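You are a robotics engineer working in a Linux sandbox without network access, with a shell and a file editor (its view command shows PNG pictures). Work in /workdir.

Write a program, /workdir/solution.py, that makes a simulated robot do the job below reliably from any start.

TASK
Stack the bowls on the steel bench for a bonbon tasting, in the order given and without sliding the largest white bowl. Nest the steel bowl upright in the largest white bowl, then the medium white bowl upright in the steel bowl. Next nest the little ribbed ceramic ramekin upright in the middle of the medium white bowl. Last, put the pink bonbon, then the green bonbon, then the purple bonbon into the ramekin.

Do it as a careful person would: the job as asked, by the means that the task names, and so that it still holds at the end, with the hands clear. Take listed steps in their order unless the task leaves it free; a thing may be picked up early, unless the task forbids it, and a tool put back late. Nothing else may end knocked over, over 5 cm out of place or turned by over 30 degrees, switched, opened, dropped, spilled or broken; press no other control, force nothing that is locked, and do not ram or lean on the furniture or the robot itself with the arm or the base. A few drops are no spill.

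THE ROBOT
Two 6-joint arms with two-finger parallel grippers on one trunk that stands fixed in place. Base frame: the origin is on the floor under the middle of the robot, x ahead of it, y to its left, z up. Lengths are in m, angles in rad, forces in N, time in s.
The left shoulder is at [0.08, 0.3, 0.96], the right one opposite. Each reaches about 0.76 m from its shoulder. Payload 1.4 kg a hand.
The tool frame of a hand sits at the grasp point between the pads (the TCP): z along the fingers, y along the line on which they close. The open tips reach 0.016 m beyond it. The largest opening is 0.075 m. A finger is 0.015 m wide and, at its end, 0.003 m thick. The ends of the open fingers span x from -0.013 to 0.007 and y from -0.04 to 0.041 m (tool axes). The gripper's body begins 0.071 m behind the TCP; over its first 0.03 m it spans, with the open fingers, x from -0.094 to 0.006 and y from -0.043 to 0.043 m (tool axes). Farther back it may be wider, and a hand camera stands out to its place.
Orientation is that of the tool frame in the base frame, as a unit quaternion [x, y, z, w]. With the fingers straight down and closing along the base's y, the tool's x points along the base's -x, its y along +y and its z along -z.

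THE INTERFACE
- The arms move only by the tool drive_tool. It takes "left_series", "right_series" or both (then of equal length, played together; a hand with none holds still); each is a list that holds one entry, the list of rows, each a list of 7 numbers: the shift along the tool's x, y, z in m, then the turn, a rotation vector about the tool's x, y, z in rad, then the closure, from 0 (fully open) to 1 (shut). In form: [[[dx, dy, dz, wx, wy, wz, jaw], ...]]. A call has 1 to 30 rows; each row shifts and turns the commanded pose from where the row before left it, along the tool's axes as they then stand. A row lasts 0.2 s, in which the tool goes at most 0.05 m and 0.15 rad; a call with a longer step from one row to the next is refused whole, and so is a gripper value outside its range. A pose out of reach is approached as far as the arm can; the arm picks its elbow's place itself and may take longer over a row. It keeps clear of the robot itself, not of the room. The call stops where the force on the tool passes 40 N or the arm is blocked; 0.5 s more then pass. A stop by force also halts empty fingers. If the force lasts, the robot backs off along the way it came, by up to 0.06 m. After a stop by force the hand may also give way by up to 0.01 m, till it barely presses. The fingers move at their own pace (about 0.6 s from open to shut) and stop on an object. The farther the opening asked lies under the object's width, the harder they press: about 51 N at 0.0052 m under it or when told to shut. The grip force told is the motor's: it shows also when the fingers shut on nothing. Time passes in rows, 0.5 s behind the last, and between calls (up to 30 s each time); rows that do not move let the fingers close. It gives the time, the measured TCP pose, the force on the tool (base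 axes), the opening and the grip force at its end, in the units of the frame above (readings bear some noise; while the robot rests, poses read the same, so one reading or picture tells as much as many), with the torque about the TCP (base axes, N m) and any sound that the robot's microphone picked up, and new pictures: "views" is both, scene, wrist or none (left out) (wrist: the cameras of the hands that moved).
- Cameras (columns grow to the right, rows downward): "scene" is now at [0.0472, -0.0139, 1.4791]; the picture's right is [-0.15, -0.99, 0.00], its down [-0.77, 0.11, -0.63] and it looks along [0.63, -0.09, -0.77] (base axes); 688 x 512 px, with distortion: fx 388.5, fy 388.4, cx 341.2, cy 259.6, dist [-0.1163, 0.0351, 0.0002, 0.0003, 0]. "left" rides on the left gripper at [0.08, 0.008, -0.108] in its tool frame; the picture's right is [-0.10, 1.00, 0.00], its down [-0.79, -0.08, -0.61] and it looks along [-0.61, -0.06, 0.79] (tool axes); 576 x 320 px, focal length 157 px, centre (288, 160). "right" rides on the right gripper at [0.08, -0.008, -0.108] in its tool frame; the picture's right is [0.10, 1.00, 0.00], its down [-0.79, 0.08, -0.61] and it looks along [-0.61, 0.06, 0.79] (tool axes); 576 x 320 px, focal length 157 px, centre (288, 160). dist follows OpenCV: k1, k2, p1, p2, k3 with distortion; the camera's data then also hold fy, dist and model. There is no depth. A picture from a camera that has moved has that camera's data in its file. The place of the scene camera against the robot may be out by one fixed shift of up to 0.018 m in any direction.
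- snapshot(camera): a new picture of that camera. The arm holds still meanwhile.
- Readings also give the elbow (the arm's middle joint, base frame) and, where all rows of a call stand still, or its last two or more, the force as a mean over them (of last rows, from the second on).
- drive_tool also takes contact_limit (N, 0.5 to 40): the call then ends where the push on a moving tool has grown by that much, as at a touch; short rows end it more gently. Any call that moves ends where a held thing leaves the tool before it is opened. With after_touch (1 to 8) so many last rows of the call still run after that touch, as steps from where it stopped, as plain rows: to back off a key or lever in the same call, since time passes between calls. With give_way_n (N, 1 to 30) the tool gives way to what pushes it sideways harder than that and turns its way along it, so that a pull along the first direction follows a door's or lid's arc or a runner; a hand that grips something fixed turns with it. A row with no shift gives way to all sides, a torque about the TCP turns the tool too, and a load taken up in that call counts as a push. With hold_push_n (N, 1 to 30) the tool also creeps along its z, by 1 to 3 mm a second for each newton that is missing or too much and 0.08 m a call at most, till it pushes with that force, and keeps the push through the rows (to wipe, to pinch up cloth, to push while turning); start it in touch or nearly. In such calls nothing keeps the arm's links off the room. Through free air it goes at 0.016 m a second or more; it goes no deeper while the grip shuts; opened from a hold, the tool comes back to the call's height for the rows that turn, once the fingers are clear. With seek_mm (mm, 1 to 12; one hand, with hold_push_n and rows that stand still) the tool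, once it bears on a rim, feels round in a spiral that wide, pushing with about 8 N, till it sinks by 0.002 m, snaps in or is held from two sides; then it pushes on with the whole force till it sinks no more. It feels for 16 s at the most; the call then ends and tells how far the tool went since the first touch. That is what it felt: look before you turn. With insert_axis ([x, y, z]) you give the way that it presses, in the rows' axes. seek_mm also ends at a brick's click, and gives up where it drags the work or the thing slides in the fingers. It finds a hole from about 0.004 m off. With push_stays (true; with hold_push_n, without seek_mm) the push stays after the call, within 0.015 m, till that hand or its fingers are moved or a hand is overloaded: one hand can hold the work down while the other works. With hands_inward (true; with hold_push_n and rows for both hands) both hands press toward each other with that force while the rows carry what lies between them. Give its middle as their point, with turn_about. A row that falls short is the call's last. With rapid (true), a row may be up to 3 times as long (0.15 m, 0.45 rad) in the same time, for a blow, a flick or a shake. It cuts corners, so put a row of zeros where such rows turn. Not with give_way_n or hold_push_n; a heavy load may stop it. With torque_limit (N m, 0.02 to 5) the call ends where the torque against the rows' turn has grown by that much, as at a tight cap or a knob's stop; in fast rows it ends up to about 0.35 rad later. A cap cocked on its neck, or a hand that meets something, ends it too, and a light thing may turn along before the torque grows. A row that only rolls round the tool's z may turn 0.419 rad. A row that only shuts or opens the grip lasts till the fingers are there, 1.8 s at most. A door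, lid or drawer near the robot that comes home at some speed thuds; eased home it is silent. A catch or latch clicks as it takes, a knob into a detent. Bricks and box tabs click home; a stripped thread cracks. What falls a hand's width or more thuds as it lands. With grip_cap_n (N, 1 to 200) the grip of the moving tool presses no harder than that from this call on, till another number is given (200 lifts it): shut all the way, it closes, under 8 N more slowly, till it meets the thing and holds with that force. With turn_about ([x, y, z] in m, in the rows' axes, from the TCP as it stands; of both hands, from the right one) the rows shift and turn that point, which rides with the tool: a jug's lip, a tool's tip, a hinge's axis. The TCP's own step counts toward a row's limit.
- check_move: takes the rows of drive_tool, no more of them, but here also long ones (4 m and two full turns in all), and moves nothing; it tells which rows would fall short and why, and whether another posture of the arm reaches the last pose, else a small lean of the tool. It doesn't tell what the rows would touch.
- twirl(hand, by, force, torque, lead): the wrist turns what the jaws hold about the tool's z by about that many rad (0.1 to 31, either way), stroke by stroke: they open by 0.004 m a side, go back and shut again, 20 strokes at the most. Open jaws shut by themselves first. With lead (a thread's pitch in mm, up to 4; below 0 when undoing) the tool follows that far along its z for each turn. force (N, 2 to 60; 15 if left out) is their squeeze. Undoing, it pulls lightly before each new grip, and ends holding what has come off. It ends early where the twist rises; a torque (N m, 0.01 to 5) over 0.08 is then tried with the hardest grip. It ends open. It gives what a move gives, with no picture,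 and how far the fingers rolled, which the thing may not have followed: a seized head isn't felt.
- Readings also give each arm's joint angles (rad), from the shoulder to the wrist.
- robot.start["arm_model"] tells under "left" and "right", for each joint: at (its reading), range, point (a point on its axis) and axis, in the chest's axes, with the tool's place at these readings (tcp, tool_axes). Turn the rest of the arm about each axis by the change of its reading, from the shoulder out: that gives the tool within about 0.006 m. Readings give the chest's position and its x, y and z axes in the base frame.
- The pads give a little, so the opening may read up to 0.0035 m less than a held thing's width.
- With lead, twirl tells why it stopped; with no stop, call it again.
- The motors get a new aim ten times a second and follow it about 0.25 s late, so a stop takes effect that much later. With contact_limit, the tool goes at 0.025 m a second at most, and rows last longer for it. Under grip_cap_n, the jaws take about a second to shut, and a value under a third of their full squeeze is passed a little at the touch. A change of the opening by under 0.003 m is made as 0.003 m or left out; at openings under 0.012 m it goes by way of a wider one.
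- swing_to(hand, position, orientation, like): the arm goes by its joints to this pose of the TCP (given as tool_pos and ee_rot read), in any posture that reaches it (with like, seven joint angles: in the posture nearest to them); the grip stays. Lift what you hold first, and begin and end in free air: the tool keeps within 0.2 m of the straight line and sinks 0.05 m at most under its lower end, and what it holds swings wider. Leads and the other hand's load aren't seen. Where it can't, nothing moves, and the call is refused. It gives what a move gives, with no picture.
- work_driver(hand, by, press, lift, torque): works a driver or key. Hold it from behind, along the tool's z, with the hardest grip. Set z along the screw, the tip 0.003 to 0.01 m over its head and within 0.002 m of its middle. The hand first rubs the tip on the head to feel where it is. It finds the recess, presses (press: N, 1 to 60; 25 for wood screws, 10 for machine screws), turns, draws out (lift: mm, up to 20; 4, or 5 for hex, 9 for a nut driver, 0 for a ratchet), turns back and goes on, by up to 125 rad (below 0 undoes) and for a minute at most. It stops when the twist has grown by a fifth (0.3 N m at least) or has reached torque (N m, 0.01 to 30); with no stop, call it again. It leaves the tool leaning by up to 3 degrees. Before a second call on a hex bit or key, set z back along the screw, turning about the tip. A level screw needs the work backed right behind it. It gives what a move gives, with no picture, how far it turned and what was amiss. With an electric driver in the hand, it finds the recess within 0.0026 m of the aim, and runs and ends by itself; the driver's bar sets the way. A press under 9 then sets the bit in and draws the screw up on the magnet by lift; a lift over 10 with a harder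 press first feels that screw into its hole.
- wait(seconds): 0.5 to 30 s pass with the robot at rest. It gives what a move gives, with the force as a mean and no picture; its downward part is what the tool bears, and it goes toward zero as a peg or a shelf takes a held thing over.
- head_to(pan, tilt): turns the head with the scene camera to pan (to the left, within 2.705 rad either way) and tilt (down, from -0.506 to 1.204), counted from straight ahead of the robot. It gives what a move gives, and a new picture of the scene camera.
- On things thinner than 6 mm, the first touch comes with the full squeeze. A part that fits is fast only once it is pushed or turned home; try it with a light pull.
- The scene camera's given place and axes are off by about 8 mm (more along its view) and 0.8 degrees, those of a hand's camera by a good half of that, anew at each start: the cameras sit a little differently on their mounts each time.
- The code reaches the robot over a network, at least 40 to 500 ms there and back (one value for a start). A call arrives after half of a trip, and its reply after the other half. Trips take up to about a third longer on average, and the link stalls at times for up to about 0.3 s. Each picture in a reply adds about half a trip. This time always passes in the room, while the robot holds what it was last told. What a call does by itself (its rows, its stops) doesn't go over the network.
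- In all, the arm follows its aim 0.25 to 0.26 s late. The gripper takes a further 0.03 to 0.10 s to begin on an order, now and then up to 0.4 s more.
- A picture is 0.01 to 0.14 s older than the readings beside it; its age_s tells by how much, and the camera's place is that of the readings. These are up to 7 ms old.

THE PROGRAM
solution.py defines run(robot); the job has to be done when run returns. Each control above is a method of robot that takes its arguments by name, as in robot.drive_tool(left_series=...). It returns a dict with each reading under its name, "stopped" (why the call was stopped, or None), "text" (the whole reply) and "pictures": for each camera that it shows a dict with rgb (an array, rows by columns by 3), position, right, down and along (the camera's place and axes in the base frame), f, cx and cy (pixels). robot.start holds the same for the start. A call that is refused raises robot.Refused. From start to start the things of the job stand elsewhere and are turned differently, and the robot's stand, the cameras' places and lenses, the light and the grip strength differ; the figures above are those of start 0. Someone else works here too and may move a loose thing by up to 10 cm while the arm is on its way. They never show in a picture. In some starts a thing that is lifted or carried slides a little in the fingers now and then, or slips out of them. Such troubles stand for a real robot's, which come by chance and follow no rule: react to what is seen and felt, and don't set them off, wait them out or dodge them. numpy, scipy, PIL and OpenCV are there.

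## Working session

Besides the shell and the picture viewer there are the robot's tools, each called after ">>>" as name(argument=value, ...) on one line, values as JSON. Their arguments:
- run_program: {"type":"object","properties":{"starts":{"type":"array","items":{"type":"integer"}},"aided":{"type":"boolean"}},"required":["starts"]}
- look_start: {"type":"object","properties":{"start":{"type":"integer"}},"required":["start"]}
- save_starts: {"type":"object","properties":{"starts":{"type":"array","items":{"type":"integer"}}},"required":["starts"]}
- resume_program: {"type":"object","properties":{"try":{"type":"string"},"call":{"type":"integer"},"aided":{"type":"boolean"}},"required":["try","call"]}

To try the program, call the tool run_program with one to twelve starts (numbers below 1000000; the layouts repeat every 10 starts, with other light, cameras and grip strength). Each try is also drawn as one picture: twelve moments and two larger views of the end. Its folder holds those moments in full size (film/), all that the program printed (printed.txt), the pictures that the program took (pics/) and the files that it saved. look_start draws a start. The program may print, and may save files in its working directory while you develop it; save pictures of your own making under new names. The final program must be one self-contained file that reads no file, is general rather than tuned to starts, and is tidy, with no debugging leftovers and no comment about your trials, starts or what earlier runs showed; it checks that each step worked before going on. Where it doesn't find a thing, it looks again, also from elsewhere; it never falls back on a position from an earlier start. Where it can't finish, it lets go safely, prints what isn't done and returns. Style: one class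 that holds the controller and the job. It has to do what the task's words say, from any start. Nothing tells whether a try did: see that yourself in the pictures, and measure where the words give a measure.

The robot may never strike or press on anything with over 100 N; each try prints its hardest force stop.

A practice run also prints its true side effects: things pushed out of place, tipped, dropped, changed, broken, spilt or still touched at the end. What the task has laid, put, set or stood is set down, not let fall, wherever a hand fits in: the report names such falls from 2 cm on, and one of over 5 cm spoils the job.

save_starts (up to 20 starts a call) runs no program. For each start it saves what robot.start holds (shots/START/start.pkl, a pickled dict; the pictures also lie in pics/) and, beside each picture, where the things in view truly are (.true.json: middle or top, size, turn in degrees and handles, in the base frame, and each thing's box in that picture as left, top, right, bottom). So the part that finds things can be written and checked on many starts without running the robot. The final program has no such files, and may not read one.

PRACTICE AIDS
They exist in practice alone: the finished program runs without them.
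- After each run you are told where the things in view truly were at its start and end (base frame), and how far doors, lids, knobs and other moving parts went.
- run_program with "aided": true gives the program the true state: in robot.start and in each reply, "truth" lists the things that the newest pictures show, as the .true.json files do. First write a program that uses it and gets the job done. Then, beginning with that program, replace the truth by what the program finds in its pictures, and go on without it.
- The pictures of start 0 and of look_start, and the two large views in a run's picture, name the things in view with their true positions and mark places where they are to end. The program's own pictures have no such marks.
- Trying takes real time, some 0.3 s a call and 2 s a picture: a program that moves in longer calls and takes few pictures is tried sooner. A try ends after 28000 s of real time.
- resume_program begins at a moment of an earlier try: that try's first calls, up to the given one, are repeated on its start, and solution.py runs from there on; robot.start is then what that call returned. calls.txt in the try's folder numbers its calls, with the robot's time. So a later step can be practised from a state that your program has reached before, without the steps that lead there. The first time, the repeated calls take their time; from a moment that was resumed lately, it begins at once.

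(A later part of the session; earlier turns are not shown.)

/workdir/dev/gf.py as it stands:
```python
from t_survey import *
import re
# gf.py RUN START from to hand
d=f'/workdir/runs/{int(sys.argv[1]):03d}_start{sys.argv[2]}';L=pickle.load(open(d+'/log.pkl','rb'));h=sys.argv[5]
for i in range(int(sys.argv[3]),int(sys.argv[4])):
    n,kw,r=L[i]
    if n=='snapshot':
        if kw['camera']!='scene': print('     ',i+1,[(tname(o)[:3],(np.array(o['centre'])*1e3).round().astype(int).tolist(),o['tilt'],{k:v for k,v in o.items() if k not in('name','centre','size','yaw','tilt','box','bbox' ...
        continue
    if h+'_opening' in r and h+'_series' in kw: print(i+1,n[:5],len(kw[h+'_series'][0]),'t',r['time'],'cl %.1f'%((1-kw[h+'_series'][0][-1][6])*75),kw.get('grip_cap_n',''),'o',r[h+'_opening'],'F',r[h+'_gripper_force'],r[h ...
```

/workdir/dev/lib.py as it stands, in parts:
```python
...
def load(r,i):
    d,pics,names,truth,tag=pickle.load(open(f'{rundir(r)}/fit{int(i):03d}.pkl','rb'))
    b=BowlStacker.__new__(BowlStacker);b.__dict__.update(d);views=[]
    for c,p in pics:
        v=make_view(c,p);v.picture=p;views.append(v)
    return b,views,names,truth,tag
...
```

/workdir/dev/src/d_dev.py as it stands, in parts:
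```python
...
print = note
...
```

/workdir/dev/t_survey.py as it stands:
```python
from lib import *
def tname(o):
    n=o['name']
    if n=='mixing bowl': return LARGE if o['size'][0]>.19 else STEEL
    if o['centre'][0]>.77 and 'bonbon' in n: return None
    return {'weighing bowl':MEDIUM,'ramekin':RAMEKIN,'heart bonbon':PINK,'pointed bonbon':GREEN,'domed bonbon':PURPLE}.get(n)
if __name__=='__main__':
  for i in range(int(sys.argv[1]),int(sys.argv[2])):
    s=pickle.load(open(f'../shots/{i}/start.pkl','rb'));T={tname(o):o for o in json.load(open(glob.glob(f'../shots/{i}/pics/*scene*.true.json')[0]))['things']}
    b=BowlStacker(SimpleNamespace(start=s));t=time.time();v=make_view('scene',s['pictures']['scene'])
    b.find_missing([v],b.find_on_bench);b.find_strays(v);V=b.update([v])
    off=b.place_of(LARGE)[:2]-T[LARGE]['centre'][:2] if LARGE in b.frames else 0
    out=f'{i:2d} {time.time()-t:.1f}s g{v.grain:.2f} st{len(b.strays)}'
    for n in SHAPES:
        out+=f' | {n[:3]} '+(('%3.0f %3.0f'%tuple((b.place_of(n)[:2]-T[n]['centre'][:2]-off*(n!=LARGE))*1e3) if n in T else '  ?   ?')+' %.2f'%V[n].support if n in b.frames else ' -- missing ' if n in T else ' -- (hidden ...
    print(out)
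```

>>> run_program(starts=[22,23,29,21,28], aided=true)

```text
start 22: the program ran to its end; ended at 651 s after 525 calls; force stops 0; side effects: bonbon blackcurrant broken; bonbon rose broken; picture: runs/025_start22/film.png
truly, at the start (base frame, m): mixing bowl middle [0.687, -0.357, 0.938], turned 92.0 degrees; mixing bowl middle [0.64, -0.06, 0.943], turned 0.0 degrees; weighing bowl middle [0.685, 0.137, 0.935], turned -83.0 degrees; ramekin middle [0.565, 0.283, 0.923], turned 87.0 degrees; heart bonbon middle [0.515, -0.287, 0.907], turned -93.0 degrees; pointed bonbon middle [0.516, 0.179, 0.912], turned 179.0 degrees; domed bonbon middle [0.527, 0.072, 0.909], turned 162.0 degrees; round bonbon middle [0.6, 0.48, 0.91], turned 0.0 degrees; domed bonbon middle [0.829, 0.385, 0.913], turned -100.0 degrees; open gift box middle [0.84, 0.23, 0.916], turned -90.0 degrees
truly, at the end (base frame, m): mixing bowl middle [0.687, -0.357, 0.938], turned 92.0 degrees; mixing bowl middle [0.64, -0.06, 0.943], turned 0.0 degrees; weighing bowl middle [0.685, 0.137, 0.935], turned -83.0 degrees; ramekin middle [0.565, 0.283, 0.923], turned 87.0 degrees; heart bonbon middle [0.511, -0.277, 0.908], turned -95.0 degrees; pointed bonbon middle [0.519, 0.17, 0.912], turned 176.0 degrees; domed bonbon middle [0.523, 0.058, 0.909], turned 173.0 degrees; round bonbon middle [0.6, 0.48, 0.91], turned 0.0 degrees

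start 23: the program ran to its end; ended at 426 s after 364 calls; force stops 0; side effects: bonbon blackcurrant broken; picture: runs/025_start23/film.png
truly, at the start (base frame, m): mixing bowl middle [0.675, -0.392, 0.938], turned 83.0 degrees; mixing bowl middle [0.584, -0.062, 0.943], turned 102.0 degrees; weighing bowl middle [0.64, 0.16, 0.935], turned 0.0 degrees; ramekin middle [0.587, 0.397, 0.923], turned -20.0 degrees; heart bonbon middle [0.601, -0.262, 0.907], turned 163.0 degrees; pointed bonbon middle [0.599, 0.286, 0.912], turned 10.0 degrees; domed bonbon middle [0.518, 0.139, 0.909], turned 81.0 degrees; round bonbon middle [0.6, 0.48, 0.91], turned 0.0 degrees; domed bonbon middle [0.829, 0.385, 0.913], turned -100.0 degrees; open gift box middle [0.84, 0.23, 0.916], turned -90.0 degrees
truly, at the end (base frame, m): mixing bowl middle [0.675, -0.392, 0.938], turned 83.0 degrees; mixing bowl middle [0.584, -0.062, 0.943], turned 102.0 degrees; weighing bowl middle [0.64, 0.16, 0.935], turned 0.0 degrees; ramekin middle [0.587, 0.397, 0.923], turned -20.0 degrees; heart bonbon middle [0.602, -0.261, 0.907], turned 178.0 degrees; pointed bonbon middle [0.597, 0.264, 0.912], turned 7.0 degrees; domed bonbon middle [0.503, 0.14, 0.909], turned 80.0 degrees; round bonbon middle [0.6, 0.48, 0.91], turned 0.0 degrees

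start 29: the program ran to its end; ended at 531 s after 419 calls; force stops 0; side effects: bonbon pistachio broken; bonbon rose broken; picture: runs/025_start29/film.png
truly, at the start (base frame, m): mixing bowl middle [0.648, -0.429, 0.938], turned -72.0 degrees; mixing bowl middle [0.64, -0.11, 0.943], turned 0.0 degrees; weighing bowl middle [0.64, 0.11, 0.935], turned 0.0 degrees; ramekin middle [0.567, 0.324, 0.923], turned 75.0 degrees; heart bonbon middle [0.524, -0.238, 0.907], turned 177.0 degrees; pointed bonbon middle [0.634, 0.218, 0.912], turned -79.0 degrees; domed bonbon middle [0.517, 0.081, 0.909], turned -146.0 degrees; round bonbon middle [0.6, 0.43, 0.91], turned 0.0 degrees; domed bonbon middle [0.829, 0.335, 0.913], turned -100.0 degrees; domed bonbon middle [0.828, 0.397, 0.913], turned -105.0 degrees
truly, at the end (base frame, m): mixing bowl middle [0.648, -0.429, 0.938], turned -72.0 degrees; mixing bowl middle [0.64, -0.11, 0.943], turned 0.0 degrees; weighing bowl middle [0.641, 0.108, 0.935], turned -1.0 degrees; ramekin middle [0.567, 0.324, 0.923], turned 75.0 degrees; heart bonbon middle [0.516, -0.23, 0.908], turned -178.0 degrees; pointed bonbon middle [0.631, 0.219, 0.912], turned -71.0 degrees; domed bonbon middle [0.515, 0.049, 0.909], turned -115.0 degrees; round bonbon middle [0.6, 0.43, 0.91], turned 0.0 degrees

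start 21: the program ran to its end; ended at 385 s after 372 calls; force stops 0; side effects: bonbon pistachio broken; bonbon rose broken; picture: runs/025_start21/film.png
truly, at the start (base frame, m): mixing bowl middle [0.711, -0.399, 0.938], turned -163.0 degrees; mixing bowl middle [0.69, -0.06, 0.943], turned 0.0 degrees; weighing bowl middle [0.746, 0.182, 0.935], turned 87.0 degrees; ramekin middle [0.657, 0.369, 0.923], turned -126.0 degrees; heart bonbon middle [0.59, -0.182, 0.907], turned 0.0 degrees; pointed bonbon middle [0.566, 0.141, 0.912], turned -48.0 degrees; domed bonbon middle [0.627, 0.132, 0.909], turned 29.0 degrees; round bonbon middle [0.65, 0.48, 0.91], turned 0.0 degrees
truly, at the end (base frame, m): mixing bowl middle [0.711, -0.399, 0.938], turned -163.0 degrees; mixing bowl middle [0.69, -0.06, 0.943], turned 0.0 degrees; weighing bowl middle [0.746, 0.182, 0.935], turned 87.0 degrees; ramekin middle [0.657, 0.369, 0.923], turned -126.0 degrees; heart bonbon middle [0.588, -0.18, 0.907], turned 3.0 degrees; pointed bonbon middle [0.562, 0.136, 0.912], turned -39.0 degrees; domed bonbon middle [0.658, 0.118, 0.909], turned 69.0 degrees; round bonbon middle [0.65, 0.48, 0.91], turned 0.0 degrees

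start 28: the program ran to its end; ended at 511 s after 347 calls; force stops 0; side effects: none; picture: runs/025_start28/film.png
truly, at the start (base frame, m): mixing bowl middle [0.722, -0.327, 0.938], turned -11.0 degrees; mixing bowl middle [0.647, -0.088, 0.943], turned 173.0 degrees; weighing bowl middle [0.713, 0.152, 0.935], turned -87.0 degrees; ramekin middle [0.682, 0.343, 0.923], turned 148.0 degrees; heart bonbon middle [0.562, -0.251, 0.907], turned -98.0 degrees; pointed bonbon middle [0.568, 0.348, 0.912], turned -4.0 degrees; domed bonbon middle [0.598, 0.166, 0.909], turned -124.0 degrees; round bonbon middle [0.65, 0.48, 0.91], turned 0.0 degrees
truly, at the end (base frame, m): mixing bowl middle [0.722, -0.327, 0.938], turned -11.0 degrees; mixing bowl middle [0.647, -0.088, 0.943], turned 173.0 degrees; weighing bowl middle [0.713, 0.152, 0.935], turned -87.0 degrees; ramekin middle [0.682, 0.343, 0.923], turned 148.0 degrees; heart bonbon middle [0.625, -0.313, 0.907], turned -98.0 degrees; pointed bonbon middle [0.594, 0.315, 0.912], turned 2.0 degrees; domed bonbon middle [0.602, 0.166, 0.909], turned -126.0 degrees; round bonbon middle [0.65, 0.48, 0.91], turned 0.0 degrees
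```

```bash
cd /workdir/runs; for s in 22 23 29 21; do echo S$s; grep -h "^SER\|^ERR" 025_start$s/dev.txt | sed 's/SER //' | cut -c1-215; done
```

```text
S22
pin 38 -0.0 2.9 [ 28.4:28.4/1.6! 27.6:27.7/3.1 | 28.4:28.7/0.8 27.2:27.4/4.1 | 28.4:28.7/0.6! 27.2:27.1/0.1 26.0:26.1/0.2 24.8:25.1/0.2 23.6:22.4/6.5* | 28.4:28.4/0.0 27.2:27.4/0.0 26.0:26.4/0.1 24.8:25.4/0.1! 23.6:
pin 44 0.9 2.0 [ 28.4:28.7/0.2 27.2:27.7/0.2 26.0:25.7/0.6 24.8:24.4/0.0 23.6:23.4/0.1 mv 1 0
pin 38 0.8 1.2 [ 28.4:28.1/0.2 27.2:27.1/0.0 26.0:25.7/0.0 24.8:24.8/0.9 23.7:24.1/2.5 | 28.4:28.7/0.0 27.2:26.7/0.1 26.0:25.7/0.0 24.8:24.8/0.9! 23.7:22.8/6.0* | 28.4:28.7/0.1 27.2:26.7/0.1 26.0:25.7/0.1 24.8:24.8/
gre 38 0.0 0.9 [ 28.4:28.1/1.4 27.5:27.4/2.0! 26.9:27.1/1.5! 26.1:25.4/7.6 | 28.4:28.4/0.1 27.2:27.4/0.2 26.0:26.4/0.3 24.8:24.1/6.4 | 28.4:28.1/0.1 27.2:27.1/0.1 26.0:26.1/0.4 24.8:24.1/7.6 | 28.4:28.1/0.0 27.2:27.
gre 44 0.4 -0.2 [ 28.4:27.1/5.5* | 28.4:28.4/1.5 27.6:28.1/3.3 | 28.4:28.4/1.5 27.6:28.1/3.5 | 28.4:27.1/5.1* | 28.4:28.4/1.2! 27.4:26.7/6.5 ] 26.7/5.9 mv 0 16
gre 38 -0.1 -0.7 [ 28.4:28.7/0.2 27.2:26.4/5.2* | 28.4:28.1/0.7 27.2:27.4/1.9 26.6:27.1/2.7 | 28.4:28.7/0.0 27.2:26.4/5.5* | 28.4:28.1/0.1 27.2:27.4/1.9 26.6:27.1/3.4 | 28.4:28.7/0.0 27.2:27.1/2.3 ] 27.1/2.9 mv 2 15
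gre 44 -1.0 -0.4 [ 28.4:28.7/2.3 |! 28.4:27.4/5.6* | 28.4:28.7/2.0 27.8:28.4/2.6 | 28.4:28.7/1.9 27.8:28.1/3.0 | 28.4:28.7/2.3 ] 28.7/1.6 mv 2 14
pur 26 1.3 0.3 [! 28.4:26.7/0.7* 27.2:27.1/0.0 26.0:26.1/1.4 25.1:25.7/1.7 24.4:23.8/1.3 mv 6 0
pur 32 0.4 0.3 [ 28.4:28.7/0.1 27.2:26.1/5.9* | 28.4:28.4/0.2 27.2:27.1/0.1 26.0:25.7/0.1 24.8:24.8/1.2! 23.8:23.1/8.2 | 28.4:28.1/0.0 27.2:27.1/0.0 26.0:26.1/0.1 24.8:25.1/0.0 23.6:23.8/2.5 | 28.4:28.7/0.1 27.2:26.
pur 26 1.1 1.8 [ 28.4:28.7/0.0 27.2:26.7/0.0 26.0:25.7/1.4 25.1:25.4/2.1 24.6:24.8/2.5 | 28.4:28.7/0.0 27.2:26.7/0.1 26.0:26.1/1.1! 25.0:23.8/5.8* | 28.4:28.1/0.1 27.2:27.1/0.0 26.0:25.7/0.1 24.8:24.8/0.1 23.6:22.4/
pur 32 -0.9 0.0 [ 28.4:28.7/0.0 27.2:27.7/0.1 26.0:25.7/0.4 24.8:25.1/2.3 | 28.4:28.7/0.1 27.2:27.7/0.0 26.0:26.4/0.1 24.8:24.8/2.1 24.3:24.8/3.7 | 28.4:28.4/0.1 27.2:27.4/0.0 26.0:26.1/0.1 24.8:24.8/0.2 23.6:22.1/3
S23
pin 38 -0.2 -0.0 [ 28.4:28.4/1.2 27.4:28.0/3.0 | 28.4:28.8/0.2! 27.2:26.8/7.2 | 28.4:28.8/0.2 27.2:27.2/3.2 | 28.4:28.4/0.4! 27.2:26.4/7.4* | 28.4:28.8/0.0! 27.2:26.8/6.1 ] 26.8/6.7 mv -0 12
pin 44 -1.1 0.2 [ 28.4:28.8/0.5! 27.2:27.2/3.9 | 28.4:28.4/1.1 27.4:27.6/1.7! 26.6:25.6/12.0* | 28.4:28.4/0.0 27.2:26.0/7.2* | 28.4:28.0/0.2 27.2:27.6/1.7 26.5:27.2/2.5 | 28.4:28.0/0.6 27.2:27.2/1.2! 26.2:25.6/7.6 ]
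pin 38 1.3 0.0 [ 28.4:28.8/1.1 27.4:27.2/1.3 26.4:26.8/2.9 | 28.4:28.8/0.0 27.2:26.0/6.2* | 28.4:28.8/0.0 27.2:27.2/2.2 26.7:25.6/7.1* | 28.4:28.8/0.2 27.2:27.6/0.1 26.0:26.4/3.3 | 28.4:28.4/0.0 27.2:27.6/0.3! 26.0:
gre 38 0.2 -0.7 [ 28.4:28.8/4.0 | 28.4:27.2/6.2* | 28.4:28.8/1.7 27.7:28.4/3.5 | 28.4:28.8/2.1 27.9:28.0/3.6 | 28.4:28.8/2.4 ] 28.8/2.5 mv -0 14
gre 44 -1.4 -0.3 [! 28.4:27.6/5.6* |! 28.4:27.6/7.5* |! 28.4:27.2/6.5* | 28.4:28.8/1.8 27.7:28.4/3.2 | 28.4:28.8/2.3 ] 28.8/2.5 mv -0 18
gre 38 0.4 -1.3 [ 28.4:28.8/0.7! 27.2:27.2/3.0 | 28.4:28.0/0.2 27.2:27.6/1.6! 26.4:26.0/7.3 | 28.4:28.0/1.3 27.5:27.2/2.0! 26.9:27.2/3.3 | 28.4:28.8/0.1 27.2:27.2/1.4 26.3:26.8/3.8 | 28.4:28.8/0.1 27.2:27.2/2.5 ] 27
gre 44 -1.5 -1.6 [ 28.4:28.4/0.6! 27.2:26.4/6.5* | 28.4:28.4/0.0 27.2:27.2/0.0 26.0:24.4/2.2* 25.5:25.6/0.1 24.3:24.8/0.8 mv 6 0
pur 26 -0.7 2.0 [ 28.4:29.2/0.1 27.2:27.2/0.0 26.0:26.0/0.0 24.8:24.8/0.1 23.6:23.6/0.0 mv -7 0
pur 32 -1.7 0.8 [ 28.4:28.8/0.7 27.2:27.6/4.1 | 28.4:28.8/1.0! 27.3:26.8/6.6 | 28.4:28.4/0.0 27.2:27.6/0.1 26.0:26.4/0.0! 24.8:24.8/2.5 | 28.4:28.0/0.1 27.2:27.2/0.0 26.0:26.0/0.0 24.8:24.8/0.1 23.6:23.6/0.0 mv 0 0
S29
pin 38 1.9 3.4 [ 28.4:28.5/1.9 27.8:28.0/3.4 | 28.4:28.3/1.8 27.7:27.8/1.5 26.9:27.5/3.6 | 28.4:28.8/0.5 27.2:26.5/6.1 | 28.4:28.3/0.0 27.2:27.2/1.1! 26.2:26.2/0.0 25.0:25.3/0.0 23.8:23.5/0.3 mv 2 1
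pin 44 0.9 1.1 [ 28.4:28.8/0.3 27.2:27.8/0.2 26.0:25.5/0.1 24.8:24.8/0.5! 23.6:24.0/0.1 mv 0 0
pin 38 0.5 1.9 [ 28.4:28.0/0.2 27.2:27.0/0.0 26.0:26.0/0.2 24.8:25.0/0.5 23.6:24.0/0.1 mv -0 0
gre 47 0.8 -0.3 [ 28.4:28.5/2.2 27.9:26.7/5.2* | 28.4:28.8/0.0 27.2:26.5/6.1 | 28.4:28.5/0.1 27.2:26.5/6.9 | 28.4:28.5/0.5! 27.2:26.7/6.8 | 28.4:28.8/0.1 27.2:26.0/5.7* ] 26.0/5.8 mv -1 18
gre 47 1.9 -0.3 [ 28.4:28.0/0.1 27.2:27.2/1.0! 26.1:25.5/7.2 | 28.4:28.5/0.0 27.2:27.5/0.3 26.0:26.5/4.1 | 28.4:28.5/0.0 27.2:27.5/1.3! 26.3:26.0/0.1 25.1:25.0/0.0 23.9:24.0/0.0 mv 0 0
gre 47 -0.3 0.0 [ 28.4:28.0/0.0 27.2:27.0/0.4 26.0:26.2/0.9! 24.9:24.3/7.7 | 28.4:28.3/0.0 27.2:27.2/0.0 26.0:26.5/0.7 24.8:25.0/3.4 | 28.4:28.0/0.1 27.2:27.0/0.1 26.0:26.2/0.3! 24.8:25.3/0.1 23.6:23.2/0.1 mv -1 0
gre 47 -0.6 0.3 [ 28.4:28.0/0.2 27.2:27.0/0.2 26.0:26.0/0.1 24.8:25.0/0.0 23.6:22.7/7.2* | 28.4:28.5/0.2 27.2:27.5/0.1 26.0:26.5/0.0 24.8:25.3/0.0 23.6:23.5/2.1 mv -1 0
pur 26 -0.9 1.5 [ 28.4:28.8/1.6! 27.6:26.5/5.8* | 28.4:28.5/0.4! 27.2:26.5/6.4 | 28.4:28.8/0.4! 27.2:26.5/6.5 | 28.4:28.5/0.3 27.2:27.5/0.1 26.0:26.5/3.6 | 28.4:28.5/0.0 27.2:27.5/1.1! 26.2:25.5/7.5 ] 25.5/7.2 mv 2 
pur 32 0.3 -0.5 [ 28.4:28.8/0.0 27.2:26.0/5.2* | 28.4:28.0/0.1 27.2:27.2/2.1 26.7:26.5/1.3 25.7:25.5/0.9 24.6:24.8/1.4! 23.7:24.8/0.1 mv 11 0
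pur 26 -0.7 -0.2 [ 28.4:28.8/0.4 27.2:27.5/3.7 | 28.4:28.5/1.1 27.4:27.8/1.7 26.6:27.0/0.1 25.4:25.0/0.0 24.2:24.0/0.1 mv 13 0
pur 32 0.9 -0.1 [ 28.4:28.5/2.8 |! 28.4:27.0/3.2* | 28.4:29.0/0.0 27.2:27.2/1.6 26.4:26.7/2.2 25.9:26.2/3.3 | 28.4:28.3/0.0 27.2:27.5/0.3! 26.0:24.8/2.1* 25.5:25.7/0.1 24.3:23.8/0.1 mv 4 0
S21
pin 38 2.0 1.4 [ 28.4:28.1/0.8! 27.2:26.7/0.1 26.0:25.8/0.0 24.8:24.6/0.0 23.6:23.8/0.6 mv 1 0
pin 44 0.4 0.5 [ 28.4:29.0/0.9 27.2:27.0/0.0 26.1:26.1/0.1 24.9:24.9/0.0 23.7:24.1/0.5 mv 0 0
pin 38 0.9 2.7 [ 28.4:28.1/0.1 27.2:27.3/1.0 26.1:26.4/0.7 24.9:25.5/1.1 23.9:23.8/1.9 mv -1 0
gre 38 -0.2 -0.9 [ 28.4:28.1/0.8! 27.2:27.0/0.1 26.0:25.8/0.0 24.8:24.9/0.1 23.6:22.6/6.9* | 28.4:28.7/0.0 27.2:27.8/0.0 26.0:25.8/0.1 24.8:24.6/0.0 23.6:23.8/1.5 mv 0 0
gre 44 0.2 -1.4 [ 28.4:29.0/0.0 27.2:27.0/0.1 26.0:26.1/0.4 24.8:23.5/4.5* | 28.4:28.7/0.1 27.2:27.5/0.1 26.0:25.5/0.0 24.8:24.9/1.2! 23.8:22.9/6.9* | 28.4:28.1/0.1 27.2:27.0/0.0 26.0:26.1/0.1 24.8:24.9/0.3 23.6:22.
gre 38 -1.2 -1.2 [ 28.4:28.7/0.0 27.2:26.7/0.0 26.0:25.8/0.0 24.8:24.6/0.6! 23.6:22.9/8.6 | 28.4:28.7/0.0 27.2:26.7/0.1 26.0:25.8/0.0 24.8:24.9/0.0 23.6:23.5/0.1 mv 1 0
gre 44 -0.0 -1.8 [ 28.4:28.4/0.1 27.2:27.5/0.6 26.0:26.4/0.0 24.8:24.4/0.1 23.6:23.5/0.0 mv 0 0
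pur 35 -0.4 -1.2 [ 28.4:28.4/0.1 27.2:27.5/0.0 26.0:23.8/1.7* 25.2:24.9/0.0 24.1:24.1/1.0 mv 4 0
pur 35 1.7 -1.3 [ 28.4:28.4/1.0 27.3:27.5/0.2 26.1:26.4/0.0 24.9:24.6/0.5 23.7:23.8/0.8 mv 8 0
pur 35 -2.5 -0.9 [ 28.4:28.7/0.0 27.2:26.7/0.0 26.0:25.8/0.1 24.8:24.6/0.1 23.6:23.8/0.0 mv 13 0
pur 35 -0.2 -0.9 [ 28.4:28.1/0.0 27.2:27.0/0.2 26.0:26.1/0.1 24.8:24.9/0.1 23.6:24.1/0.1 mv 9 0
```

```bash
cd /workdir/runs; grep -n "grip_cap_n" 01[0-4]*_start*/solution.py 00[5-8]*/solution.py | sed 's/_start[0-9]*//' | cut -c1-170 | sort -u | head -20; grep -h "^M \|^W" 019_start23/dev.txt | sed 's/M cap //; s/ dt [0-9.]* [0-9./]*//' | sed -n 20,50p | paste - - - - - -;  grep -h "^M \|^W" 019_start29/dev.txt | sed 's/M cap //; s/ dt [0-9.]* [0-9./]*//' | sed -n 2,31p | paste - - - - - -; for d in 017*; do echo $d; grep -h ^TRIAL $d/dev.txt | sed -e 's/TRIAL //; s/ . pitch.* o / /' | cut -d' ' -f1-3 | tr '\n' ';'; echo; done
```

```text
006/solution.py:798:        self.send(hand, [arm.command], grip_cap_n=force)
007/solution.py:849:        self.send(hand, [arm.command], grip_cap_n=force)
008/solution.py:849:        self.send(hand, [arm.command], grip_cap_n=force)
010/solution.py:954:        self.send(hand, [arm.command], grip_cap_n=force)
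011/solution.py:954:        self.send(hand, [arm.command], grip_cap_n=force)
012/solution.py:996:        self.send(hand, [arm.command], grip_cap_n=force)
013/solution.py:1005:        self.send(hand, [arm.command], grip_cap_n=force)
014/solution.py:1005:        self.send(hand, [arm.command], grip_cap_n=force)
4 to w n 4 26.8/5.2! 26.8/5.5	2 to w n 4 27.2/2.4 27.2/3.6	4 to 0 n 4 26.4/14.0 26.4/6.5	2 to 0 n 4 27.2/2.9 27.2/3.3	1 to 0 n 4 27.2/6.4 26.8/4.8	200 to w n 4 28.0/1.2 28.0/0.5
4 to w n 5 26.8/3.9! 26.8/4.2	2 to w n 5 26.8/4.3! 26.8/4.7	4 to 0 n 5 26.8/4.8 26.8/4.9	2 to 0 n 5 26.8/5.1 26.8/5.2	1 to 0 n 5 26.8/5.1 26.4/5.1	200 to w n 5 28.4/0.2 28.4/0.1
4 to w n 6 27.2/3.0 27.2/3.5	2 to w n 6 27.2/1.9 27.2/1.6	4 to 0 n 6 27.2/3.2 27.2/3.0	2 to 0 n 6 27.2/2.6 27.2/1.9	1 to 0 n 6 27.6/1.4 27.6/1.5	200 to w n 6 28.4/0.1 28.4/0.1
4 to w n 1 26.4/8.3 26.4/6.9	2 to w n 1 26.8/7.3 27.2/0.0	4 to 0 n 1 24.0/1.0 22.4/6.7	2 to 0 n 1 24.0/6.7 23.2/3.5	1 to 0 n 1 30.0/0.0 22.4/5.2	200 to w n 1 28.4/0.1 28.4/0.0
4 to w n 2 26.8/0.1 26.4/0.2	2 to w n 2 26.4/0.0 26.4/0.0	4 to 0 n 2 25.2/0.1 23.2/3.4	2 to 0 n 2 27.2/0.0 22.4/6.1	1 to 0 n 2 27.2/0.0 22.4/5.8	200 to w n 2 28.4/0.0 28.4/0.1
4 to w n 3 27.2/0.0 27.2/0.1					
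4 to w n 1 27.5/4.3 27.5/4.3	2 to w n 1 29.5/0.1 27.5/4.1	4 to 0 n 1 30.5/0.0 28.0/3.3	2 to 0 n 1 29.0/0.5 27.2/5.8	1 to 0 n 1 29.3/0.2 27.2/4.8	200 to w n 1 27.8/3.1 27.8/2.8
4 to w n 2 27.8/8.9 27.0/5.9	2 to w n 2 27.8/4.1 27.5/3.5	4 to 0 n 2 28.5/13.2 27.0/5.6	2 to 0 n 2 27.8/9.2 27.0/5.2	1 to 0 n 2 27.8/7.4 26.7/4.8	200 to w n 2 26.5/6.5 26.5/6.1
4 to w n 3 27.2/3.8 27.0/3.5	2 to w n 3 27.0/3.3 27.0/3.9	4 to 0 n 3 27.0/5.1 26.7/4.5	2 to 0 n 3 27.0/5.5 26.7/4.6	1 to 0 n 3 27.0/5.2 26.7/4.7	200 to w n 3 26.5/6.9 26.5/5.9
4 to w n 4 26.5/13.6 26.0/0.0	2 to w n 4 26.0/0.1 26.0/0.1	4 to 0 n 4 22.7/10.8 22.2/6.6	2 to 0 n 4 22.5/6.9 22.2/5.6	1 to 0 n 4 23.5/1.7 23.5/0.7	200 to w n 4 27.5/0.2 27.5/0.2
4 to w n 5 26.5/0.1 26.5/0.1	2 to w n 5 24.5/0.0 24.5/0.2	4 to 0 n 5 22.5/5.2 22.5/4.8	2 to 0 n 5 22.5/5.4 22.5/4.7	1 to 0 n 5 23.5/0.0 23.5/0.8	200 to w n 5 27.5/0.1 27.5/0.1
017_start21
pur 25.5/2.2 25.5/1.7;pur 27.3/3.8 27.3/4.1;pur 27.3/5.1 27.3/4.8;pur 26.1/0.0 26.4/0.0;gre 28.1/2.3 28.1/2.4;gre 27.3/4.0 27.3/4.6;pur 24.1/1.5 24.1/1.1;pur 23.8/1.5 23.8/1.2;pur 23.2/1.2 26.1/0.1;gre 27.0/3.6 27.0/3.5;gre 27.0/3.8 27.0/2.9;pur 26.4/5.3 26.4/5.7;pur 23.8/0.2 23.8/0.2;pur 23.8/2.6 23.8/1.6;pur 27.3/3.3 27.3/2.8;gre 26.7/5.0 26.7/5.1;
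017_start22
pur 26.7/4.3 26.7/4.6;pur 27.1/4.6 27.1/3.9;pur 25.4/1.2 25.4/2.0;gre 27.1/3.1 27.1/3.4;gre 27.1/4.7 27.1/4.4;pur 26.7/4.1 26.7/4.4;pur 26.7/4.6 26.7/4.0;pur STOP 23.4/5.5;pur 23.8/0.1 23.8/0.0;gre 27.1/4.6 27.1/4.9;gre 27.1/3.7 27.1/3.8;pur 25.7/0.7 25.7/1.4;pur STOP 26.4/0.1;pur 24.1/1.2 24.1/1.1;pur 27.1/2.7 27.1/2.8;gre 26.1/0.1 26.1/0.2;gre 26.1/0.1 26.1/0.1;
017_start23
pur 38.4/2.6 38.4/2.5;pur 26.0/0.2 26.0/0.1;pur 26.8/2.8 26.8/2.9;gre 27.6/2.3 27.6/2.7;gre 24.8/4.7 24.4/4.3;pur 24.8/2.7 24.8/2.2;pur 24.0/4.2 23.6/2.9;pur 25.6/0.1 25.6/0.1;pur 29.6/2.4 25.6/14.7;gre 24.8/0.0 24.8/0.0;gre 26.0/0.7 26.0/0.0;pur 26.4/0.0 26.4/0.3;pur 26.4/2.1 26.4/0.1;pur 26.8/2.4 26.8/2.2;pur 25.6/0.5 25.6/0.9;gre 26.4/0.9 26.4/1.2;gre 24.4/3.4 24.4/2.6;
017_start26
pur 24.1/2.6 24.1/2.3;pur 27.1/4.7 27.1/4.1;
017_start27
pur 27.3/4.2 27.3/4.4;pur 27.3/5.2 27.3/5.1;pur 27.6/4.5 27.6/4.7;pur STOP 24.2/2.4;gre 27.3/2.8 27.3/3.1;gre 27.6/2.6 27.6/2.7;pur 22.9/0.1 25.7/0.1;pur STOP 24.8/8.1;pur STOP 24.2/3.1;pur 26.7/2.5 26.7/2.6;gre 27.0/3.9 27.0/4.0;pur 24.2/0.9 24.2/0.9;pur 23.9/2.7 23.9/2.7;pur 26.7/5.3 26.7/4.7;pur 26.7/4.3 26.7/4.9;gre 26.7/2.6 26.7/3.0;gre 25.7/0.7 25.7/0.1;
017_start29
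pur 26.7/4.2 26.7/4.3;pur 27.0/2.9 27.0/2.9;pur 25.3/1.1 25.3/0.2;gre 27.5/5.2 27.5/5.5;gre 27.2/3.7 27.2/2.9;pur STOP 24.8/3.3;pur 27.5/2.8 27.5/3.0;pur 27.2/3.7 27.2/3.0;pur STOP 24.5/3.4;gre 15.8/0.6 25.7/0.0;gre 27.5/4.9 27.5/5.0;pur 24.3/1.7 24.3/1.7;pur 27.0/5.1 27.0/5.0;pur STOP 24.5/3.3;gre 27.5/3.2 27.5/3.5;
```

```bash
cd /workdir/runs; grep -il "broken" */*.txt */*.json 2>/dev/null | head; ls 013_start0 013_start0/film | head -40; tail -3 013_start0/calls.txt | cut -c1-300; grep -n "grip_cap_n=force" -B6 013_start0/solution.py | head -20; grep -n "hue=(" 013_start0/solution.py | cut -c1-200; grep -n "set_jaws\|force" 013_start0/solution.py | cut -c1-170 | head -30; cd ../dev; python summ.py 13 | sed 's/.*ram\.[lr][0-9]* [^|]*|//' | cut -c1-420
```

```text
013_start0:
calls.txt
dev.txt
film.png
fit000.pkl
fit001.pkl
fit002.pkl
fit003.pkl
fit004.pkl
fit005.pkl
fit006.pkl
fit007.pkl
fit008.pkl
fit009.pkl
fit010.pkl
fit011.pkl
fit012.pkl
fit013.pkl
fit014.pkl
fit015.pkl
fit016.pkl
fit017.pkl
fit018.pkl
fit019.pkl
fit020.pkl
fit021.pkl
fit022.pkl
fit023.pkl
fit024.pkl
fit025.pkl
fit026.pkl
fit027.pkl
fit028.pkl
fit029.pkl
fit030.pkl
fit031.pkl
fit032.pkl
fit033.pkl
fit034.pkl
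fit035.pkl
273 496.2 s snapshot
274 504.5 s drive_tool
275 506.3 s drive_tool
999-        down = between(path[-1], goal) if come_down else []
1000-        self.follow(hand, [*between(start, path[0]), *path[1:], *down], 0.025, 0)
1001-
1002-    def set_jaws(self, hand, opening, force=200):
1003-        arm = self.arms[hand]
1004-        arm.closure = float(np.clip(1 - opening / WIDEST, 0, 1))
1005:        self.send(hand, [arm.command], grip_cap_n=force)
67:    PINK: shape([(14, 15), (14.5, 14), (14.5, 0)], shut=12, hue=(327, 371)),
68:    GREEN: shape([(0.5, 24), (15.2, 6), (15.2, 0)], shut=20, hue=(68, 132)),
69:    PURPLE: shape([(0.1, 19), (4.7, 18), (8.4, 15.6), (12.4, 10), (14.1, 5), (14.6, 0)], shut=20, hue=(260, 314)),
552:            arm.q, arm.opening, arm.squeeze = q, reply[hand + '_opening'], reply[hand + '_gripper_force']
1002:    def set_jaws(self, hand, opening, force=200):
1005:        self.send(hand, [arm.command], grip_cap_n=force)
1024:        self.set_jaws(hand, opening)
1043:        self.set_jaws(hand, WIDEST)
1208:        self.set_jaws(hand, gape)
1215:        self.set_jaws(hand, thing.shut, thing.squeeze)
1399:    def set_jaws(s, hand, opening, force=200):
1400:        p = s.place_of(hand); super().set_jaws(hand, opening, force); s.say(f'    jaws {hand[0]} {opening * 1e3:.1f} -> {s.arms[hand].opening * 1e3:.1f} F {s.robot.l
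 f28 pin.r48 h5t0 | f36 gre.l28 h5t21 | f44 pur.r48 h19t10 {The purple is not seen where it was expected.} PEERin_bowls {real 1978 cpu 54 robot 506}
 f30 pin.r44 h24t21 | f38 gre.l28 {The green is not seen where it was expected.} | f41 gre.l28 >bench h0t0 | f49 gre.r48 h31t14 | f57 pur.l36 {The left has no good grip on the purple.} PEERin_bowls | f64 pur.l36 >bench h0t0 | f72 pur.r44 {The right has no good grip on the purple.} PEERin_bowls | f79 pur.r44 {The right has no good grip on the purple.} PEERin_bowls | f86 pur.r44 {The right has no good grip on the purpl
 f28 pin.r44 h7t7 | f36 gre.l24 !!191 SLIP h18t35 {No grip reaches the green.} {No grip reaches the green.} {No grip reaches the green.} {No grip reaches the green.} {No grip reaches the green.} {No grip reaches the green.} {No grip reaches the green.} {Not done: the green is not in the ramekin.} {Not done: the purple is not in the ramekin.} {real 1166 cpu 52 robot 301}
 f31 pin.r40 h3t7 | f39 gre.l32 {The left has no good grip on the green.} | f44 gre.l28 {The left has no good grip on the green.} | f49 gre.l28 {The left has no good grip on the green.} | f54 gre.l28 !!262 SLIP h12t28 {No grip reaches the green.} {No grip reaches the green.} {No grip reaches the green.} {No grip reaches the green.} {Not done: the green is not in the ramekin.} {Not done: the purple is not in the ramek
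 f38 pin.r44 h7t7 | f46 gre.r40 {The green is not seen where it was expected.} | f49 gre.r48 h17t14 | f57 pur.r48 !!293 SLIP h16t10 {No grip reaches the purple.} {No grip reaches the purple.} {No grip reaches the purple.} {No grip reaches the purple.} {No grip reaches the purple.} {No grip reaches the purple.} {No grip reaches the purple.} {Not done: the purple is not in the ramekin.} {real 1492 cpu 68 robot 386}
 f29 pin.r44 h10t7 | f37 gre.l44 {The left has no good grip on the green.} | f42 gre.l44 h24t21 | f50 pur.r48 h25t0 {The purple is not seen where it was expected.} PEERin_bowls {real 1692 cpu 57 robot 427}
 f28 pin.r48 {The right has no good grip on the pink.} | f34 pin.r48 h12t7 | f43 gre.l32 h23t28 | f51 pur.r48 {The purple is not seen where it was expected.} | f54 pur.l36 {The left has no good grip on the purple.} | f61 pur.l36 h25t14 {The purple is not seen where it was expected.} PEERin_bowls {real 1821 cpu 65 robot 518}
 f31 pin.r48 h18t14 | f39 gre.l48 {The left has no good grip on the green.} | f44 gre.l48 {The left has no good grip on the green.} | f49 gre.l40 {The left has no good grip on the green.} | f54 gre.l40 {The left has no good grip on the green.} | f59 gre.l40 {The left has no good grip on the green.} | f64 gre.l40 h29t28 {The green is not seen where it was expected.} PEERin_bowls | f75 pur.r48 {The right has no good gr
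 f29 pin.r44 {The right has no good grip on the pink.} | f34 pin.r48 h13t7 | f42 gre.l28 >bench h2t7 | f50 gre.r48 h17t7 | f58 pur.l28 {The left has no good grip on the purple.} | f64 pur.l28 >bench h0t0 | f72 pur.r48 !!383 SLIP | f78 pur.r48 {The right has no good grip on the purple.} | f83 pur.r48 {The right has no good grip on the purple.} | f88 pur.r48 {The right has no good grip on the purple.} | f93 pur.r48 {Th
 f36 pin.r48 h4t0 | f44 gre.l32 {The left has no good grip on the green.} | f49 gre.l32 {The left has no good grip on the green.} | f55 gre.l32 !!269 SLIP | f60 gre.l32 !!293 SLIP | f65 gre.l32 {The green is not seen where it was expected.} | f68 gre.l40 {The left has no good grip on the green.} | f73 gre.l36 >bench h0t0 | f81 gre.r36 h18t21 | f89 pur.r40 h17t0 {The purple is not seen where it was expected.} PEERin_bls: cannot access '013_start0/film': No such file or directory
```

```bash
cd /workdir/dev; python - <<'EOF'
import pickle,glob,numpy as np
L=pickle.load(open('../runs/023_start3/log.pkl','rb'))
for n in 'snapshot','wait','drive_tool':
    r=next(r for m,k,r in L if m==n);print(n,list(r.keys()));print(r['text'][:300].replace('\n',' | '))
for d in sorted(glob.glob('../runs/02[35]*')):
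    L=pickle.load(open(d+'/log.pkl','rb'));T=[l.split() for l in open(d+'/calls.txt') if l[0].isdigit()]
    dt=[float(b[1])-float(a[1]) for a,b,c in zip(T,T[1:],T[2:]) if a[3]=='snapshot' and b[3]=='snapshot']
    print(d[-10:],np.percentile(dt,[10,50]).round(2),end='; ')
EOF
```

```text
snapshot ['stopped', 'text', 'taken', 'truth']
taken
wait ['stopped', 'text', 'time', 'left_tool_pos', 'left_ee_rot', 'left_ft_force', 'left_mean force', 'left_ft_torque', 'left_opening', 'left_gripper_force', 'left_joint angles', 'left_elbow', 'right_tool_pos', 'right_ee_rot', 'right_ft_force', 'right_mean force', 'right_ft_torque', 'right_opening', 'right_gripper_force', 'right_joint angles', 'right_elbow', 'chest position', 'chest axes', 'head pan, tilt', 'truth']
time: 5.9 | left_tool_pos: [0.2515, 0.5524, 1.1003] | left_ee_rot: [-0.372, 0.891, 0.102, 0.24] | left_ft_force: [1.6, 1.5, 0.8] | left_mean force: [1.46, 0.49, 0.98] | left_ft_torque: [0.04, 0.04, 0.08] | left_opening: 0.075 | left_gripper_force: 0.0 | left_joint angles: [-0.941, -0.052, 0.0, 1.428, 1.244, 1.499, 
drive_tool ['stopped', 'text', 'time', 'left_tool_pos', 'left_ee_rot', 'left_ft_force', 'left_ft_torque', 'left_opening', 'left_gripper_force', 'left_joint angles', 'left_elbow', 'right_tool_pos', 'right_ee_rot', 'right_ft_force', 'right_ft_torque', 'right_opening', 'right_gripper_force', 'right_joint angles', 'right_elbow', "left joints allow a turn about the tool's z of", "right joints allow a turn about the tool's z of", 'chest position', 'chest axes', 'head pan, tilt', 'truth']
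time: 1.0 | left_tool_pos: [0.3948, 0.2979, 0.96] | left_ee_rot: [0.006, 1.0, 0.003, -0.014] | left_ft_force: [2.1, -0.8, -1.1] | left_ft_torque: [0.01, -0.01, -0.01] | left_opening: 0.075 | left_gripper_force: 0.1 | left_joint angles: [0.009, 0.443, 0.0, 1.365, 1.361, 1.576, -0.002] | left_elbow: [0.1932, 0.2991, 
023_start0 [0.9 0.9]; 023_start1 [0.6 0.7]; 023_start2 [0.5 0.5]; 023_start3 [0.3 0.3]; 023_start4 [0.2 0.3]; 023_start5 [0.3 0.4]; 023_start6 [0.3 0.4]; 023_start7 [0.3 0.3]; 023_start8 [0.7 0.8]; 023_start9 [0.4 0.4]; 25_start21 [0.2 0.3]; 25_start22 [0.6 0.6]; 25_start23 [0.3 0.4]; 25_start28 [0.7 0.8]; 25_start29 [0.5 0.5]; 
```

```bash
cd /workdir/dev; for a in "0 259 272 left" "5 153 160 right" "5 183 196 right" "9 203 216 right" "8 269 282 right" "6 181 205 right"; do echo "== $a"; python gf.py 23 $a | grep drive | sed 's/\[[^]]*\] \[[^]]*\]//; s/drive //; s/stopped in row \([0-9]*\).*/STOP\1/' | tr '\n' ';' | cut -c1-700; echo; done
```

```text
== 0 259 272 left
260 1 t 490.5 cl 29.0 2 o 0.0288 F 0.1  ;261 1 t 491.9 cl 34.0  o 0.0338 F 0.1  ;262 1 t 493.4 cl 28.0 2 o 0.0282 F 1.9  ;263 1 t 494.8 cl 33.0  o 0.0332 F 0.0  ;264 1 t 496.2 cl 27.0 2 o 0.027 F 4.1  ;265 3 t 497.5 cl 27.0  o 0.027 F 4.0  STOP1;268 13 t 503.8 cl 27.0  o 0.027 F 3.8  ;271 3 t 507.8 cl 27.0  o 0.027 F 4.4  ;272 2 t 509.3 cl 27.0  o 0.027 F 3.7  ;

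== 5 153 160 right
154 1 t 205.5 cl 35.0  o 0.0348 F 0.0  ;155 1 t 206.5 cl 29.0 2 o 0.0289 F 0.6  ;156 1 t 207.6 cl 34.0  o 0.0338 F 0.0  ;157 1 t 208.9 cl 28.0 2 o 0.0281 F 1.4  STOP1;159 2 t 210.8 cl 28.0  o 0.0281 F 1.9  ;160 1 t 211.6 cl 33.1  o 0.0332 F 0.1  ;

== 5 183 196 right
184 1 t 249.4 cl 34.0  o 0.034 F 0.4  ;185 1 t 250.4 cl 28.0 2 o 0.0282 F 1.3  ;186 1 t 251.5 cl 33.0  o 0.0333 F 0.0  ;187 1 t 252.5 cl 27.0 2 o 0.027 F 4.8  ;188 3 t 253.8 cl 27.0  o 0.0272 F 4.9  ;189 2 t 255.0 cl 27.0  o 0.0272 F 5.8  STOP2;192 18 t 261.2 cl 27.0  o 0.027 F 4.6  ;195 13 t 266.4 cl 27.0  o 0.0272 F 5.3  ;196 2 t 267.5 cl 27.0  o 0.0272 F 5.3  ;

== 9 203 216 right
206 2 t 265.6 cl 27.0  o 0.0271 F 5.3  ;207 2 t 266.7 cl 27.0  o 0.0271 F 5.4  ;208 5 t 268.4 cl 27.0  o 0.0271 F 5.4  ;209 2 t 269.5 cl 27.0  o 0.0268 F 4.1  STOP2;212 4 t 272.8 cl 27.0  o 0.0268 F 3.5  ;215 2 t 275.3 cl 27.0  o 0.0268 F 4.1  ;216 2 t 276.4 cl 27.0  o 0.0268 F 4.0  ;

== 8 269 282 right
270 1 t 456.7 cl 27.0 2 o 0.0272 F 2.6  ;271 3 t 458.2 cl 27.0  o 0.0272 F 2.4  ;272 2 t 459.6 cl 27.0  o 0.0272 F 3.0  ;275 21 t 464.5 cl 27.0  o 0.027 F 1.9  STOP9;278 11 t 470.1 cl 27.0  o 0.027 F 2.5  ;281 4 t 474.0 cl 27.0  o 0.027 F 2.2  ;282 2 t 475.4 cl 27.0  o 0.027 F 2.4  ;

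== 6 181 205 right
182 3 t 253.0 cl 29.0  o 0.0284 F 2.5  ;183 2 t 254.0 cl 29.0  o 0.0284 F 2.4  ;186 14 t 258.8 cl 29.0  o 0.0284 F 2.5  ;189 2 t 261.2 cl 29.0  o 0.0284 F 3.4  ;190 2 t 262.3 cl 29.0  o 0.0284 F 2.8  ;191 5 t 263.9 cl 29.0  o 0.0284 F 3.2  ;192 2 t 264.9 cl 29.0  o 0.0284 F 2.6  ;193 2 t 265.9 cl 29.0  o 0.0284 F 2.9  ;196 2 t 268.1 cl 29.0  o 0.0284 F 2.6  ;197 5 t 269.7 cl 29.0  o 0.0282 F 2.0  ;198 2 t 270.7 cl 29.0  o 0.0282 F 1.8  ;199 2 t 271.8 cl 29.0  o 0.0282 F 1.4  ;202 4 t 274.1 cl 29.0  o 0.028 F 1.1  ;203 3 t 275.3 cl 29.0  o 0.028 F 1.0  ;204 2 t 276.3 cl 29.0  o 0.028 F 0.8  ;205 2 t 277.3 cl 29.0  o 0.028 F 0.7  ;
```

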